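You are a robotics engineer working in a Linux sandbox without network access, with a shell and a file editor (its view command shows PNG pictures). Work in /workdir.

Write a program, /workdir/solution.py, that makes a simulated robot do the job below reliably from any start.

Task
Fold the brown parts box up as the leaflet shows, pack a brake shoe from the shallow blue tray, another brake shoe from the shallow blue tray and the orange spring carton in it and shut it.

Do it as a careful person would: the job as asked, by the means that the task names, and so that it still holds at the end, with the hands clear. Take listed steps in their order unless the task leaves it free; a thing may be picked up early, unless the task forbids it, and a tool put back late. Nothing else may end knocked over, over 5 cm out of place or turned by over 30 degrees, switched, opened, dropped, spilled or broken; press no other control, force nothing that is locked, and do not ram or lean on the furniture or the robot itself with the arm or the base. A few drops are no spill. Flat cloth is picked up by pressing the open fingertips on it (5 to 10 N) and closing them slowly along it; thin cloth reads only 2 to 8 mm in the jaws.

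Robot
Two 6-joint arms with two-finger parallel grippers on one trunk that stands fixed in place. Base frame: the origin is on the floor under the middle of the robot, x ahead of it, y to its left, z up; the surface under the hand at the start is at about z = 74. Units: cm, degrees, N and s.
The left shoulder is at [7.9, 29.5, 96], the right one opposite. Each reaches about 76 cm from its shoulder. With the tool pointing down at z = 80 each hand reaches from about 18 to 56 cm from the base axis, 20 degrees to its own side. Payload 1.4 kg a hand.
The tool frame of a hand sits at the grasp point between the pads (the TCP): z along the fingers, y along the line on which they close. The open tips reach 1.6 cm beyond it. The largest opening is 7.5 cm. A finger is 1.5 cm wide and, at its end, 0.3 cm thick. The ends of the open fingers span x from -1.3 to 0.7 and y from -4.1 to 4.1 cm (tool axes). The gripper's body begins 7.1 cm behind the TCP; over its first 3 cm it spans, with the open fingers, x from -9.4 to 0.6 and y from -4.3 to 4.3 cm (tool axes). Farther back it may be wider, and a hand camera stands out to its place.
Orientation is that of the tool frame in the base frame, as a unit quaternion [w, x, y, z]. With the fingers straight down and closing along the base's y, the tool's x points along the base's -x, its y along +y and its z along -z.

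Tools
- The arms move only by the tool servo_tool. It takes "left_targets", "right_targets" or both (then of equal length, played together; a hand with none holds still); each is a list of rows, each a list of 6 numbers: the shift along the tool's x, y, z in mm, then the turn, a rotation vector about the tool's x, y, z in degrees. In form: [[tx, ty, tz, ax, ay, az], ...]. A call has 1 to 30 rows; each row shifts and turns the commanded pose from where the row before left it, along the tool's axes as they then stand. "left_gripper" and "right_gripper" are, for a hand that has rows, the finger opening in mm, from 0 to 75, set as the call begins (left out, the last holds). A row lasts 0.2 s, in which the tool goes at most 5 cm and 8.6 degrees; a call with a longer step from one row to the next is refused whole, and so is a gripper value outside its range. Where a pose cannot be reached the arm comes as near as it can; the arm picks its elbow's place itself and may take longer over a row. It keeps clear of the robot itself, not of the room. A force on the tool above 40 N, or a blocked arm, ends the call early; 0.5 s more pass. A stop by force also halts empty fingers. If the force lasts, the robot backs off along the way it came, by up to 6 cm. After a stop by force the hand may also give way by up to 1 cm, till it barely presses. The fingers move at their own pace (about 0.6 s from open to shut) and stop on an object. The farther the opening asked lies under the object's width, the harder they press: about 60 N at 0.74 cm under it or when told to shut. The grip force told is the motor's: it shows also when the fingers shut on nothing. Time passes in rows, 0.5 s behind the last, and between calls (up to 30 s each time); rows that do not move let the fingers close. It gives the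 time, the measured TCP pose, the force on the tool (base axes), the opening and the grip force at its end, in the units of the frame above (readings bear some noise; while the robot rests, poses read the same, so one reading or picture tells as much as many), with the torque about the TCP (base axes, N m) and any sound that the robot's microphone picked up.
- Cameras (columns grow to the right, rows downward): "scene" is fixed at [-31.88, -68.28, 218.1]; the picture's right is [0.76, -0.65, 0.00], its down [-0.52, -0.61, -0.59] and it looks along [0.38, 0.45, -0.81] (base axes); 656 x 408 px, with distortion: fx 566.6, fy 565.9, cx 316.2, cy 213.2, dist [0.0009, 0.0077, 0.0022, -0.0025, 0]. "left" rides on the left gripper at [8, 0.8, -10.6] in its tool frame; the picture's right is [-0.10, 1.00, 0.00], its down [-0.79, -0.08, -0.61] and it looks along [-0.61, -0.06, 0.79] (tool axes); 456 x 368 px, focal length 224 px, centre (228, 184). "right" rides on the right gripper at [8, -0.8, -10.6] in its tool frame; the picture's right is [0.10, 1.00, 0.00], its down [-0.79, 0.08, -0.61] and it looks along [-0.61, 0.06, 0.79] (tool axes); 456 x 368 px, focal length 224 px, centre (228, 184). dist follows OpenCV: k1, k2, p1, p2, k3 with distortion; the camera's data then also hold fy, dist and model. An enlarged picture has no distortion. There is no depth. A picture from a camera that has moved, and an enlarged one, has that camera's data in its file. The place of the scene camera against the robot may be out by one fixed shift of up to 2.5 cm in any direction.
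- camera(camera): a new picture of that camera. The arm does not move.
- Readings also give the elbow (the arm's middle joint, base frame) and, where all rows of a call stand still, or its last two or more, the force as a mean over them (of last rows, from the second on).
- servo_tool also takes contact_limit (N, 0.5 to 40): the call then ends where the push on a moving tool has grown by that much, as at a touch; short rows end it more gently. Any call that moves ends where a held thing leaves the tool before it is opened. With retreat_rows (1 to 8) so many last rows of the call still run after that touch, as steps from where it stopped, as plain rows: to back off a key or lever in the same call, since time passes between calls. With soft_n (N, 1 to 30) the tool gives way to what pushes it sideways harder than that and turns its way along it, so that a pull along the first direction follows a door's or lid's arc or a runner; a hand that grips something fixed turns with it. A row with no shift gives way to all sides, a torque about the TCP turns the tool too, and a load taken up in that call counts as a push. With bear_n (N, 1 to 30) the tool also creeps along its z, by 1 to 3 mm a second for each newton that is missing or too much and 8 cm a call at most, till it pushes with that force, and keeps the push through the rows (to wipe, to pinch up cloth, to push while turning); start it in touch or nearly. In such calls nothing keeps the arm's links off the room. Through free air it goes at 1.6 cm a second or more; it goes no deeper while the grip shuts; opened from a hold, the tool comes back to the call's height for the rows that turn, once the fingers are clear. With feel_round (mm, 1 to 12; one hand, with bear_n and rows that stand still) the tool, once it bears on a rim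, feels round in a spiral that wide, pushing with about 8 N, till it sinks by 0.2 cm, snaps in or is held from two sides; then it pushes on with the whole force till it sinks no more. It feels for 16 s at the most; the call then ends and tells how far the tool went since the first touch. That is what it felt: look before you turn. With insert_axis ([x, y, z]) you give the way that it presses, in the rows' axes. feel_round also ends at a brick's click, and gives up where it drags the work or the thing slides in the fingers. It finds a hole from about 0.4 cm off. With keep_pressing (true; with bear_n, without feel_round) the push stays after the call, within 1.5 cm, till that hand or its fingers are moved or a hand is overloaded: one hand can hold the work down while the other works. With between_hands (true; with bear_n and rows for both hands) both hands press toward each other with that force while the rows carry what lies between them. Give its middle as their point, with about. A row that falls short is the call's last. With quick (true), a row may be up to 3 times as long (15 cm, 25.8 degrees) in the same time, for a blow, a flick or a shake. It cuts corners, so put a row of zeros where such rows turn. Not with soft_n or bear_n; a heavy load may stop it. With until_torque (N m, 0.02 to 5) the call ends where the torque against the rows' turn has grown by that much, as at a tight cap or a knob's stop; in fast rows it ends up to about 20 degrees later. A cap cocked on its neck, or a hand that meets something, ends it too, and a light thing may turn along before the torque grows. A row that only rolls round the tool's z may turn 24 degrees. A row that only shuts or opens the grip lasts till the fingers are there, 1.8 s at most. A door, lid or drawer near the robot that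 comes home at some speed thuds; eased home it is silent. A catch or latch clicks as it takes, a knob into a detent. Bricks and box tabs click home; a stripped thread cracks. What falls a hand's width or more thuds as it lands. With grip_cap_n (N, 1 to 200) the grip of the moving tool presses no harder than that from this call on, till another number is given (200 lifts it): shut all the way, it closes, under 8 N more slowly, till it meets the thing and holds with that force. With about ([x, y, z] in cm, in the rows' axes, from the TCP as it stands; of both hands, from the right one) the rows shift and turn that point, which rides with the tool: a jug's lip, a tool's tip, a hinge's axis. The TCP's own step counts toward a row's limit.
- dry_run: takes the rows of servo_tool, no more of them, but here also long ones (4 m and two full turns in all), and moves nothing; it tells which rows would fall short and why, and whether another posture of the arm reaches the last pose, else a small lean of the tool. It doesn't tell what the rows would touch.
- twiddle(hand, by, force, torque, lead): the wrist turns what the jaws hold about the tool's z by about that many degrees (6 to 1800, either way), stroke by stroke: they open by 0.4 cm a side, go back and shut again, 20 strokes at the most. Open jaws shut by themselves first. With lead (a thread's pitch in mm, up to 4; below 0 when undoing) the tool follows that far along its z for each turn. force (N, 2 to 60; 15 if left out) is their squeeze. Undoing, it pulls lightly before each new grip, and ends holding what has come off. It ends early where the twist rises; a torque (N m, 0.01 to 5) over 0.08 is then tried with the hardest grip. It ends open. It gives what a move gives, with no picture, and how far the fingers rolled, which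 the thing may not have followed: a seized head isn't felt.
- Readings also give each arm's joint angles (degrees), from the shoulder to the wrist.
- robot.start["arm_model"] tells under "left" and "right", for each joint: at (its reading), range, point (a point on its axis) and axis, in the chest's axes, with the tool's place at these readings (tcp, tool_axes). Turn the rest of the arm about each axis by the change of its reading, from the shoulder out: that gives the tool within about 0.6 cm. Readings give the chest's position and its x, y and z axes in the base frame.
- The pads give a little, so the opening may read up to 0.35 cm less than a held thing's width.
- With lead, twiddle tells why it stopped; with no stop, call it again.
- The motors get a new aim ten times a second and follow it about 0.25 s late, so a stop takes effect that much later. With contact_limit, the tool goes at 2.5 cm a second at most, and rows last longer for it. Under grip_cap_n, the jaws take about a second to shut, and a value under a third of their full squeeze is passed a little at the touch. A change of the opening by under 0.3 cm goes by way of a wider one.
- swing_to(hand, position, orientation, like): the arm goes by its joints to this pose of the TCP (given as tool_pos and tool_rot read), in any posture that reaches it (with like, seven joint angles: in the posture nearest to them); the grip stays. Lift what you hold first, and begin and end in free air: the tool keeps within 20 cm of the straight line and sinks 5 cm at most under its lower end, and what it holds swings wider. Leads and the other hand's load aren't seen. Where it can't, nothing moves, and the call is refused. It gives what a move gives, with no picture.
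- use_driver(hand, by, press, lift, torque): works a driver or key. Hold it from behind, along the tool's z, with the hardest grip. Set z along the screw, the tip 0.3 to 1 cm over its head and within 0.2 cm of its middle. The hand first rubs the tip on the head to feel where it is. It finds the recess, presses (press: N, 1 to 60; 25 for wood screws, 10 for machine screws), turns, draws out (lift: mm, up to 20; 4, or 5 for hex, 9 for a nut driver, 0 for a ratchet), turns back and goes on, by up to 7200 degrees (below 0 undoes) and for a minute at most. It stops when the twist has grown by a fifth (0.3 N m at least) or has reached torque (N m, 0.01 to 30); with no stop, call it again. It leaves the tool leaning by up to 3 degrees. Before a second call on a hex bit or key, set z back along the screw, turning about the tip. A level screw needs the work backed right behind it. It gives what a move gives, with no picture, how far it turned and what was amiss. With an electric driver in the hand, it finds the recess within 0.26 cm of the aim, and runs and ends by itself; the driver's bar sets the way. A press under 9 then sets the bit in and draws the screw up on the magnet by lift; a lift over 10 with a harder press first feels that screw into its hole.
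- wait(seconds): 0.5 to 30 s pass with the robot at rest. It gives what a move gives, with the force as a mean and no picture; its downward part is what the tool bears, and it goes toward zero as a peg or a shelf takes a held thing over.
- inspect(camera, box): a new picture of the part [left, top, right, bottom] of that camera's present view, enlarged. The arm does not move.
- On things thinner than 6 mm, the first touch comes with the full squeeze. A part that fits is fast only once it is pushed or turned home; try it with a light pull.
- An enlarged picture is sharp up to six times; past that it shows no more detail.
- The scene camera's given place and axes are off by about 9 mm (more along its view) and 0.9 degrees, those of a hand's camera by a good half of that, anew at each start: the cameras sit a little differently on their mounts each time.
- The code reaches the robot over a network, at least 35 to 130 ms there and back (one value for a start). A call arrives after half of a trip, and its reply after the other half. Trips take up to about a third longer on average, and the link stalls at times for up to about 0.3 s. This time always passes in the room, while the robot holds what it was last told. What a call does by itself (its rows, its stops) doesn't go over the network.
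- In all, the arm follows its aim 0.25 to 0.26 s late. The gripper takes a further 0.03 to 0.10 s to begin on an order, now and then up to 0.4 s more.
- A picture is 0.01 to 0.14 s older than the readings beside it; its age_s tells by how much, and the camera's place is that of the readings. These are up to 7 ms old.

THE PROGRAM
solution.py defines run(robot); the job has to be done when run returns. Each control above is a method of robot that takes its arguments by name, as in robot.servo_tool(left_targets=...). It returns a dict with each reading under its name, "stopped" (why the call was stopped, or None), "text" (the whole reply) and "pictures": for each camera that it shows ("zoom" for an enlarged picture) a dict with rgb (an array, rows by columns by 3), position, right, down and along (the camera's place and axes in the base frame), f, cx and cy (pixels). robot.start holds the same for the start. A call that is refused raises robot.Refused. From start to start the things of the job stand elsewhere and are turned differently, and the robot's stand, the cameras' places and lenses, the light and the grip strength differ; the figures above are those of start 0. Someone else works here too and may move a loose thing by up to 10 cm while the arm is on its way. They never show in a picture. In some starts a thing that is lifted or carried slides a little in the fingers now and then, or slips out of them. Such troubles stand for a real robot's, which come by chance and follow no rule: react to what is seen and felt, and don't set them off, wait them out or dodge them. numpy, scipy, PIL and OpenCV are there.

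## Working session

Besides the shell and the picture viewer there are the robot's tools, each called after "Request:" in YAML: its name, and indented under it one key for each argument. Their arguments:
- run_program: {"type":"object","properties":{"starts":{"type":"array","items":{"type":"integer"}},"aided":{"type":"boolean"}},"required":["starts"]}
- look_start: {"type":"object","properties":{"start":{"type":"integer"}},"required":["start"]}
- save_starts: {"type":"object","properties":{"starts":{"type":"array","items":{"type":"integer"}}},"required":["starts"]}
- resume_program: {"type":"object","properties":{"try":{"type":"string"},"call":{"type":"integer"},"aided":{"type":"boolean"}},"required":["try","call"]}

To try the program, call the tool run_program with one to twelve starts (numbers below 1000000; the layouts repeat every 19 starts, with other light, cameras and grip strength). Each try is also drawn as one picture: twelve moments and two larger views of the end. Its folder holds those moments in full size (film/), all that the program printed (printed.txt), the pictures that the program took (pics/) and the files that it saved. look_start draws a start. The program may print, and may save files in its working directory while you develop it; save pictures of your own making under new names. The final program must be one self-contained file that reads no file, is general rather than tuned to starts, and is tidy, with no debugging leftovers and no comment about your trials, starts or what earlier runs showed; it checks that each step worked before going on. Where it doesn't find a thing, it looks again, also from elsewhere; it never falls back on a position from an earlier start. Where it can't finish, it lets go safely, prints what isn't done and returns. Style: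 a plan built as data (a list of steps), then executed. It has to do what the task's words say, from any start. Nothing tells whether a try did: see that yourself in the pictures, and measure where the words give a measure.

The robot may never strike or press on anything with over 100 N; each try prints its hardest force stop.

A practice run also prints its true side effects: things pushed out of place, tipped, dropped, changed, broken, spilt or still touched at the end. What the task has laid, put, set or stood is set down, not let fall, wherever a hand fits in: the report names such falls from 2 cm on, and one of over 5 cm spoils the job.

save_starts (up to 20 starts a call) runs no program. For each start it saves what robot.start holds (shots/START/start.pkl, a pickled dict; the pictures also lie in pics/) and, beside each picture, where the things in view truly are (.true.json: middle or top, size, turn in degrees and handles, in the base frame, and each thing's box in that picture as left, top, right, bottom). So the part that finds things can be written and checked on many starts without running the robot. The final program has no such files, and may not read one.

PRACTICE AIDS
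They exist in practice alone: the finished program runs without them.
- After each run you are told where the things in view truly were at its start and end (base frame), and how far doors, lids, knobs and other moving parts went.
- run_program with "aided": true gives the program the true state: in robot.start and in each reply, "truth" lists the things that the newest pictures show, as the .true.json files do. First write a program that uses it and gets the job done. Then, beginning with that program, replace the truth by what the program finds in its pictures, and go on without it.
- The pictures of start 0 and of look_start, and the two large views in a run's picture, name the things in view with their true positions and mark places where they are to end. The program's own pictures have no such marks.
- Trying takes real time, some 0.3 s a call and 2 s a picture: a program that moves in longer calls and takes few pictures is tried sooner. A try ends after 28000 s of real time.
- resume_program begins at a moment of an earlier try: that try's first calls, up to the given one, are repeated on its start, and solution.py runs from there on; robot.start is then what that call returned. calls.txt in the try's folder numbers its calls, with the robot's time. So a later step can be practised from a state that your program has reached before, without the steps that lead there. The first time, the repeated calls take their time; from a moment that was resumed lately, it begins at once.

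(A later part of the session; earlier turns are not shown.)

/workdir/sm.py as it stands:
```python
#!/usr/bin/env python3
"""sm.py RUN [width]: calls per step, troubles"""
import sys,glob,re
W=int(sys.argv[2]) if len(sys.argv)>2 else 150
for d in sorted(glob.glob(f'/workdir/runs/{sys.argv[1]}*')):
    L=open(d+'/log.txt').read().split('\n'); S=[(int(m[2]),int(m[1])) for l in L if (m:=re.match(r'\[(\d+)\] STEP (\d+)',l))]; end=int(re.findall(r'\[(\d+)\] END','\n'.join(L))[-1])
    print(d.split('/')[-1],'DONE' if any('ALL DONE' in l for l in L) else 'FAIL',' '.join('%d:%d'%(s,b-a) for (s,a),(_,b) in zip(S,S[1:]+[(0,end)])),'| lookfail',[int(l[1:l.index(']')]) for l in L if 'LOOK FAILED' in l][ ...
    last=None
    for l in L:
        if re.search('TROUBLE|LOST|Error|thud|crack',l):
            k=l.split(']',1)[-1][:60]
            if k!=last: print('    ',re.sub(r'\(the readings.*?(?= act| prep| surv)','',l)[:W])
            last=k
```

```bash
cd /workdir; cat s/b_arm.py; sed -n 1,200p s/e_job.py
```

```text
# ---------------------------------------------------------------- arms

class Aim(NamedTuple):
    """The tool's point `at` is to be at `point`, turned as `axes`, and to bear on the work with `force` and `twist`."""
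    point: np.ndarray
    axes: np.ndarray
    at: np.ndarray = TIP
    force: np.ndarray = ZERO
    twist: np.ndarray = ZERO

    def about(self, at):
        return self.point + self.axes @ (at - self.at)

    def shifted(self, by):
        return Aim(self.point + by, self.axes, self.at)

    def pushing(self, force):
        return self._replace(force=np.asarray(force, float))


FREE = Aim(ZERO, np.eye(3))


class Arm:
    """One arm: its errors against the readings, and moves that allow for them and for its soft joints."""

    def __init__(self, robot, name):
        self.robot, self.name = robot, name
        self.side = 1 if name == 'left' else -1
        self.errors = np.zeros(15)  # joint zeros, base shift, camera shift, camera turn
        self.lag = np.zeros(6)
        self.load = []  # the solids that the hand carries, in the tool's frame
        self.in_step, self.pinning = True, False
        self.heard, self.balance = '', None
        self.take(robot.start)
        self.command = self.read
        self.aim = self.present()

    def take(self, reply):
        w, x, y, z = reply[self.name + '_tool_rot']
        self.read = np.array(reply[self.name + '_tool_pos'], float), Rotation.from_quat([x, y, z, w]).as_matrix()
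        self.opening = reply[self.name + '_opening']
        self.heard += reply.get('heard') or ''

    def unread(self, q, aim=FREE):
        """How far the joints bend under their load without it showing in the readings."""
        chain = Chain(self.side, q)
        load = chain.weight() - chain.torques(aim)
        return load * FLEX + np.tanh(load / 0.1) * PLAY

    def pose_at(self, q, errors):
        chain, base = Chain(self.side, q + errors[:6]), arm_base(self.side)
        return base + TRUNK_LEAN @ (chain.position - base) + TRUNK_SHIFT + errors[6:9], TRUNK_LEAN @ chain.axes

    def joints(self, aim=FREE):
        q = joints_for(self.side, *self.read)[0]
        return q + self.unread(q, aim)

    def present(self, aim=FREE):
        """Where the point of `aim` truly is, under its load."""
        position, axes = self.pose_at(self.joints(aim), self.errors)
        return Aim(position + axes @ aim.at, axes, aim.at)

    def solve(self, aim):
        """The joint readings at which the tool truly is at `aim`, and their room to the limits."""
        base = arm_base(self.side)
        position = base + TRUNK_LEAN.T @ (aim.about(ZERO) - base - TRUNK_SHIFT - self.errors[6:9])
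        q, slack = joints_for(self.side, position, TRUNK_LEAN.T @ aim.axes)
        q = q - self.errors[:6] - self.unread(q, aim)
        return q, min(*(q - JOINT_RANGE[:, 0]), *(JOINT_RANGE[:, 1] - q), 5 * slack)

    def motors(self, q, aim):
        """The arm as it has to be commanded, so that at the readings `q` it bears on the work as `aim` asks."""
        return Chain(self.side, q + self.lag + Chain(self.side, q).torques(aim) / STIFFNESS)

    def clearance(self, *aims, grip=0.3):
        return min(self.motors(self.solve(aim)[0], aim).clearance(grip) for aim in aims)

    def room(self, *aims, grip=0.3):
        """The least room at the aims, to the joints' limits (degrees) and to the robot's own body (4 for a cm)."""
        return min(*(self.solve(aim)[1] for aim in aims), 4 * self.clearance(*aims, grip=grip))

    def path(self, aims, pace):
        """Aims for single rows, easing into the last."""
        last, rows = self.aim, []
        for aim in aims:
            start, turn = last.about(aim.at), rotvec(last.axes.T @ aim.axes)
            count = max(np.linalg.norm(aim.point - start) / pace, np.linalg.norm(turn) / min(7.5, 5 * pace),
                        np.linalg.norm(aim.force - last.force) / 4, 1)
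            shares = list(np.arange(1, math.ceil(count) + 1) / math.ceil(count))
            if aim is aims[-1] and pace > 1:
                shares[-1:] = [1 - part * shares[0] for part in (0.4, 0.1, 0)]
            rows += [Aim(start + (aim.point - start) * s, last.axes @ from_rotvec(turn * s), aim.at,
                         last.force + (aim.force - last.force) * s, last.twist + (aim.twist - last.twist) * s)
                     for s in shares]
            last = aim
        return rows

    def move(self, *aims, via=(), pace=3.0, grip=None, cap=200, rest=0):
        """Goes roughly `via` some places, then through the aims, at `pace` cm a row; `cap` limits the grip's force."""
        aims = aims or (self.aim,)
        if min(self.solve(aim)[1] for aim in aims) < -2:
            raise Trouble(f'the {self.name} hand cannot reach its place')
        before, poses = self.solve(self.aim)[0], []
        for aim in self.path((*via, *aims), pace) + [aims[-1]] * rest:
            for dodge in np.arange(0, 6, 0.3):
                q = np.clip(self.solve(aim._replace(point=aim.point + dodge * X))[0], *(JOINT_RANGE + (0.5, -0.5)).T)
                if self.motors(q, aim).clearance(max(self.opening, grip or 0)) > 0.4:
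                    break
            self.lag = np.clip(self.lag + q - before, -FRICTION_LAG, FRICTION_LAG)
            chain = self.motors(q, aim)
            poses.append((chain.position, chain.axes))
            before = q
        self.aim = aims[-1]
        halt = self.play(poses, grip, cap)
        if halt:
            self.command = self.read
            self.loosen()
            self.recover()
            raise Trouble(f'the {self.name} arm was halted: {halt}')

    def travel(self, goal, *then, height=9.0, grip=None):
        """Rises till the tips are `height` over the table, crosses over by the joints and comes down at `goal`."""
        if not self.in_step:
            self.recover()
        ends = [Aim(aim.about(TIP), aim.axes) for aim in (self.aim, goal)]
        ends = [aim.shifted(UP * max(0.0, TABLE + height - aim.point[2])) for aim in ends]
        first, last = (self.solve(aim)[0] for aim in ends)
        count, between = math.ceil(np.abs(last - first).max() / 15), []
        for share in np.arange(1, count) / max(count, 1):
            q = first + (last - first) * share
            position, axes = self.pose_at(q + self.unread(q), self.errors)
            tip = position + axes @ TIP
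            tip[2] = ends[0].point[2] + (ends[1].point[2] - ends[0].point[2]) * share
            between.append(Aim(tip, axes))
        self.move(goal, *then, via=(ends[0], *between, ends[1]), grip=grip)

    def play(self, poses, grip=None, cap=200):
        """Sends commanded poses as rows; gives the reason if the robot did not play them all."""
        rows, goals = [], []
        for goal, (position, axes) in enumerate(poses):
            start, turned = self.command
            turn = rotvec(turned.T @ axes)
            count = math.ceil(max(np.linalg.norm(position - start) / 4.8, np.linalg.norm(turn) / 8.4, 1))
            for index in range(count):
                shift = (turned @ from_rotvec(turn * index / count)).T @ (position - start) * 10
                rows.append([float(value) / count for value in (*shift, *turn)])
                goals.append(goal)
            self.command = position, axes
        options = {} if grip is None else {self.name + '_gripper': float(np.clip(grip * 10, 0, 75)), 'grip_cap_n': cap}
        for first in range(0, len(rows), 30):
            reply = self.robot.servo_tool(**{self.name + '_targets': rows[first:first + 30]}, **options)
            self.take(reply)
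            self.other.take(reply)
            halt = reply['stopped'] or next((reply[key] for key in reply if 'out of reach' in key), None)
            if reply['stopped']:
                for arm in (self, self.other):
                    arm.command, arm.in_step = arm.read, False
            if halt and 'left the tool' in halt and not self.load:
                row = re.search(r'row (\d+)', halt)
                if self.other.aim.force.any():
                    self.other.move()
                return self.play(poses[goals[min(first + int(row.group(1)) - 1 if row else first, len(goals) - 1)]:],
                                 grip if options else None, cap)
            if halt:
                return halt
            options = {}
        return None

    def resync(self):
        """Makes the commanded pose known again."""
        x, y, z, w = Rotation.from_matrix(self.read[1]).as_quat()
        try:
            reply = self.robot.swing_to(hand=self.name, position=self.read[0].tolist(), orientation=[w, x, y, z])
        except self.robot.Refused:
            return
        self.command, self.in_step = self.read, True
        self.take(reply)

    def loosen(self):
        """Lets go of any card between the fingers."""
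        if not self.load and not self.pinning and self.opening < 6:
            self.play([self.command] * 2, grip=max(2.5, self.opening + 1))

    def recover(self):
        """After a halt the commanded pose is unknown: lifts the hand free and sets it anew."""
        if not self.in_step:
            self.command = self.read
        self.pinning = False
        goal = self.read[0][2] + 2
        for _ in range(4):
            position, axes = self.command
            if self.play([(position + UP * rise, axes) for rise in (1, 2, 3)]) or self.read[0][2] > goal:
                break
        self.command, self.in_step = self.read, False
        self.resync()
        self.aim = self.present()


# ---------------------------------------------------------------- the workplace

class Bench:
    """The two arms, the box and the sight of it."""

    def __init__(self, robot):
        self.robot, self.box = robot, Box()
        self.arms = self.left, self.right = Arm(robot, 'left'), Arm(robot, 'right')
        self.left.other, self.right.other = self.right, self.left
        self.sight = Sight(self.box, self.arms)
        self.found_x = None
        self.packed = []  # the footprints of the parts in the box

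    def look(self, *arms, drift=1.0):
        """Brings the belief about the box up to date; gives how far it had moved."""
        before = self.box.values[:3].copy()
        parts = [np.array([self.box.place((u, v, w)) for u, v in body for w in (CARD, 2.4)]) for body in self.packed]
        views = [View(arm, clutter=parts) for arm in arms or self.arms]
        folded = np.abs(self.box.values[3:]) > 8
        for doubts in (drift * np.array([0.6, 0.6, 2, *(0.3 + 1.2 * folded)]), [6, 6, 15, *(1 + 9 * folded)]):
            if self.sight.fit(views, np.maximum(self.box.doubts, doubts) * self.box.loose):
                return np.linalg.norm((self.box.values[:3] - before) / (1, 1, 4))
        raise Trouble('the box does not look as it should')

    def hover(self, arm, aim_now, grip=None):
        """Goes to a place over the box and looks, till the box has stayed where it was."""
        for _ in range(4):
            arm.travel(aim_now(), grip=grip)
            if self.look() < 1.5:
                return
        raise Trouble('the box does not lie still')

    def watch(self):
        """Takes the right hand out of the way, to where its camera sees the whole box."""
        tip = np.array([31, -13, TABLE + 20])
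        toward = unit((self.box.place(ZERO) - tip) * (1, 1, 0) + 15 * Y)
        self.right.travel(Aim(tip, axes_from(toward * sin(24) - UP * cos(24), -toward)), height=14, grip=7.5)

    def allowed(self, place, nearer=4.5):
        """The place, but at most so much `nearer` to the table's edge than the box was found."""
        return max(place[0], self.found_x - nearer), place[1], place[2]

    def hold(self, arm, spot, z, push, x=-UP, grip=0.0):
        """Presses the blank onto the table with the fingertips."""
        down = self.box.aim((*spot, CARD), z, x)
        arm.travel(down.shifted(0.6 * UP), grip=grip)
        arm.pinning = True
        arm.move(down.pushing(-3 * UP), down.pushing(-push * UP), pace=0.12)

    @staticmethod
    def lift_off(arm, by):
        arm.pinning = False
        if arm.aim.force.any():
            arm.move(arm.aim.pushing(ZERO), arm.aim.shifted(by))

    def let_go(self):
        for arm in self.arms:
            if arm.in_step and arm.aim.force.any():
                with contextlib.suppress(Trouble):
                    arm.move(arm.aim.shifted(ZERO))
            arm.loosen()
            arm.recover()

    def survey(self):
        """Takes both hands up and looks for the box, from one place after another."""
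        self.watch()
        if self.box['back wall'] > 12:
            go_over_lid(self.left, self.box)
            with contextlib.suppress(Trouble):
                return self.look()
        height = self.box.height() + 5
        for shift in ((0, 8), (0, 20), (5, 0), (0, 32)):
            x, y = np.clip(self.box.values[:2] + shift, (29, 10), (41, 50))
            lookout = Aim(np.array([x, y, TABLE + max(18, height)]), axes_from((x - 33) / 30 * X - UP, -X))
            with contextlib.suppress(Trouble):
                self.left.travel(lookout, height=height, grip=7.5)
                return self.look()
        raise Trouble('the box is not to be made out')


class Step:
    """A part of the job, which `act` does and `done` checks; `at` is where the box has to lie for it."""
    at = None

    def __init__(self, bench, **settings):
        self.bench, self.box, self.left, self.right = bench, bench.box, bench.left, bench.right
        self.finished = False
        vars(self).update(settings)

    def done(self):
        return self.finished

    def misplaced(self):
        return self.at and np.any(np.abs(self.box.values[:3] - self.bench.allowed(self.at)) > (2.2, 2.5, 7))

    def prepare(self):
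        if self.misplaced():
            for arm in self.bench.arms:
                self.bench.lift_off(arm, 4 * UP)
            self.bench.watch()
            Fetch(self.bench, panel='right side', along=ZERO, camera=Y, place=self.at).act()

    def wait(self, seconds):
        self.bench.robot.wait(seconds=seconds)


class FindBox(Step):
    LOOKOUTS = [(30, 16), (30, 34), (36, 24), (30, 50), (32, 2)]

    def act(self):
        self.right.travel(Aim(np.array([30, -24, TABLE + 20]), axes_from(-UP, -X)), grip=7.5)
        views = []
        for x, y in self.LOOKOUTS:
            self.left.travel(Aim(np.array([x, y, TABLE + 23]), axes_from(-UP, -X)), grip=7.5)
            views.append(View(self.left))
            if len(views) > 1 and self.match(views):
                self.bench.found_x, self.finished = self.box['x'], True
                return

    def match(self, views):
        """Tries the blank at every turn on the card that lies within reach."""
        card = np.vstack([view.on_level(np.argwhere(cv2.erode(view.card, np.ones((25, 25))) > 0)[:, ::-1], TABLE)
                          for view in views])
        card = card[np.linalg.norm(card - arm_base(1), axis=1) < 70]
        if len(card) < 500:
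            return False
        doubts, guesses = np.array([6, 6, 15] + [0] * (len(STATE) - 3)), []
        for yaw in range(-180, 180, 15):
            middle = np.median(card, axis=0) - rot(UP, yaw) @ (0, 7, 0)
            guesses.append(np.array([*middle[:2], yaw, *self.box.values[3:]]))
        guesses.sort(key=lambda values: sum(view.mismatch(Shape(values)) for view in views))
        self.box.values = min((Sight.search(views, guess, doubts) for guess in guesses[:6]), key=lambda fit: fit[1])[0]
        return self.bench.sight.fit(views, doubts)


class Calibrate(Step):
    """Learns how an arm and its camera differ from their readings, from views of the box in many postures."""
    POSTURES = [(0, 0, 0, 18), (0, 0, 25, 10), (0, 30, 5, 14), (-45, 0, -15, 16), (-85, 0, 0, 12), (-85, 35, 0, 14),
                (-85, -35, 0, 14), (0, -30, 5, 14), (0, 0, -15, 20), (45, 0, 20, 16), (80, 0, 0, 12), (80, 35, 0, 14),
                (80, -35, 0, 14)]

    def act(self):
        arm = getattr(self.bench, self.hand)
        if arm is self.right:
            self.left.travel(self.box.aim((-2, 24, 16), -UP, -X), grip=7.5)
        over = self.box.place((0, self.over, 5)) + 3 * self.camera
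        self.over += 1.5
        arm.travel(Aim(np.maximum(over, (29, -np.inf, 0)), axes_from(-UP, self.camera)), grip=7)
        self.bench.sight.fingertips(arm)
        seen = 0
        for turn, sway, nod, height in self.POSTURES:
            axes = rot(UP, turn * arm.side + self.turned) @ axes_from(-UP, -X) @ rot(X, sway) @ rot(Y, -nod)
            sight = axes @ (-0.3, 0, 1)
            camera = self.box.place((0, self.middle, 0)) + sight * (height + 12) / sight[2]
            aims = [Aim(camera + shift * X + back * arm.side * Y, axes, np.array([8, 0, -10.7]))
                    for back in (0, 5, 10, 15) for shift in (0, 4, -4, 8, 12)]
            aim = next((aim for aim in aims if arm.room(aim, grip=7.5) > 5 and self.clear(aim)), None)
            if aim:
                arm.travel(aim, grip=7.5)
                try:
                    self.bench.look(arm, drift=0)
                    seen += 1
                except Trouble:
                    continue
        self.finished = seen >= 6
        self.bench.watch()
        if self.finished and arm is self.right:
            self.bench.sight.settle()

    def clear(self, aim):
        """Whether the hand stays over the part of the table where the blank was found."""
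        x, _, z = (aim.about(ZERO) + np.vstack([HAND, TIP]) @ aim.axes.T).T
        return x.max() < max(self.bench.found_x + 14, 46) and z.min() > TABLE + 8


# ---------------------------------------------------------------- folding with one hand

GRIPPABLE = 40  # the least angle at which shutting the jaws sets a panel upright


class Crease(Step):
    """Work of the left hand on a panel that is hinged to a part lying flat on the table."""
    lean, dwell = ZERO, 3

    def __init__(self, bench, **settings):
        super().__init__(bench, **settings)
        panel = PANELS[self.panel]
        self.out = np.array([*panel.out, 0.0])
        self.spot = np.array([*panel.crease, 0.0]) + self.along
        self.depth = next(depth for depth in np.arange(1, 6, 0.02) if BLANK.panel_at(self.spot + depth * self.out) == 255)
        self.outer = np.sign(axes_from(-UP, self.camera)[:, 1] @ self.out)
        self.held_at = 0.0
        self.drops = itertools.cycle((0.27, 0.35, 0.2))  # how much lower the outer fingertip lands than the inner one

    def aim(self, out, up, tilt=0, finger=0, down=0, inward=0):
        """The tips `out` from the crease, pointing outward by `tilt`; `finger` moves the point toward the outer one."""
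        return self.box.aim(self.spot + self.out * out + UP * up, self.out * sin(tilt) - UP * cos(tilt) + self.lean,
                            self.camera, TIP + Y * self.outer * finger, -down * UP - inward * self.out)
```

```bash
cd /workdir; cat tr.py lg.sh; ./sm.py 094 150 | head -80
```

```text
#!/usr/bin/env python3
"""tr.py TRY a b "keys": trace of servo calls (truth, tip aim and miss, opening, force)"""
import sys,glob,pickle,re,numpy as np
K='x y yaw RS LS rfe lfe rbe lbe FW WT IW BW LID rw lw flap'.split(); f=lambda v,p=1:' '.join('%.*f'%(p,x) for x in v)
for d in pickle.load(open(glob.glob(f'/workdir/runs/{sys.argv[1]}*')[0]+'/trace.pkl','rb')):
    if int(sys.argv[2])<=d['n']<=int(sys.argv[3]):
        w=[x for x in d['where'].split('>') if x.split(':')[0] not in ('move','travel','wait')]; w=(['?']+w)[-1]; t=d['truth']; ks=sys.argv[4].split()
        print(d['n'],w,*([] if t is None else [f(t[:3]),'t%s'%d['tilt'] if d['tilt'] else '','|',*['%.0f%s'%(t[K.index(k)],'' if d['fresh'][K.index(k)] else '?') for k in ks if k in K]]),*['|%s %s d %s o%.1f'%(n,f(a[1]),f(a[2]-a[1]),a[3])+(' F '+f(a[4],0))*('F' in ks)+(' r '+f(a[5],0))*('r' in ks) for n,a in zip('LR',d['arms']) if a[0] or n in ks],*(['%s %s %.0f t%.0f;'%(p[0][0],f(p[1]),p[2],p[3]) for p in d['parts']] if 'parts' in ks else []))
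lg () 
{ 
    awk -v a="$2" -v b="$3" '{n=substr($1,2)+0; if(n>=a&&n<=b)print}' runs/$1/log.txt | cut -c1-${4:-170}
}
094_start76 DONE 0:5 1:23 2:44 3:56 4:45 5:22 6:31 7:14 8:9 9:19 10:25 11:41 12:69 13:84 14:31 15:27 16:21 17:33 18:35 19:37 | lookfail []
     [578]    LOST 16 [35.  13.6]
     [611]    LOST 28 [39.6 16.3]
094_start78 DONE 0:5 1:23 2:0 3:44 4:56 5:22 6:17 7:14 8:9 9:19 10:25 11:44 12:57 13:84 14:31 15:27 16:21 17:21 18:27 19:39 | lookfail []
094_start82 DONE 0:5 1:23 2:44 3:44 4:42 5:20 6:17 7:14 8:9 9:19 10:25 11:44 12:57 13:44 14:31 15:35 16:21 17:23 18:23 19:37 | lookfail []
094_start84 DONE 0:5 1:23 2:44 3:56 4:42 5:20 6:17 7:14 8:9 9:19 10:25 11:41 12:69 13:84 14:31 15:27 16:25 17:25 18:23 19:37 | lookfail []
094_start86 DONE 0:5 1:25 2:43 3:47 4:42 5:20 6:17 7:14 8:9 9:19 10:25 11:44 12:74 13:44 14:31 15:29 16:23 17:23 18:21 19:35 | lookfail [11, 11]
094_start87 DONE 0:5 1:23 2:0 3:87 4:44 5:22 6:17 7:14 8:10 9:19 10:25 11:41 12:86 13:44 14:31 15:41 16:23 17:34 18:23 19:95 | lookfail [621, 649]
094_start91 DONE 0:5 1:23 2:43 3:44 4:45 5:22 6:17 7:14 8:9 9:19 10:25 11:44 12:57 13:44 14:31 15:27 16:21 17:21 18:21 19:35 | lookfail []
094_start92 FAIL 0:5 1:21 2:44 3:56 4:33 5:22 6:17 7:14 8:9 9:19 10:25 11:44 12:57 13:44 14:31 15:27 16:21 17:21 18:21 19:120 | lookfail []
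094_start94 FAIL 0:5 1:23 2:0 3:83 4:56 5:24 6:17 7:14 8:10 9:19 10:25 11:41 12:57 13:55 14:31 15:27 16:23 17:25 18:54 | lookfail []
     [55] TROUBLE the left arm was halted: stopped in row 1 (left hand): the force on the tool passed its limit at 40 N  act:1124>stroke:1019>move:276 [41.
     [404] TROUBLE the left arm was halted: stopped in row 2 (left hand): the force on the tool passed its limit at 40 N  act:1124>stroke:1026>move:276 [35
     [550] TROUBLE the spring carton lies out of reach act:1560>find:1581>approach:1591>plan:1633 [34.  14.7 -1.8] t0 RS=89 LS?=89 rfe=90 lfe=90 rbe?=88 lb
```

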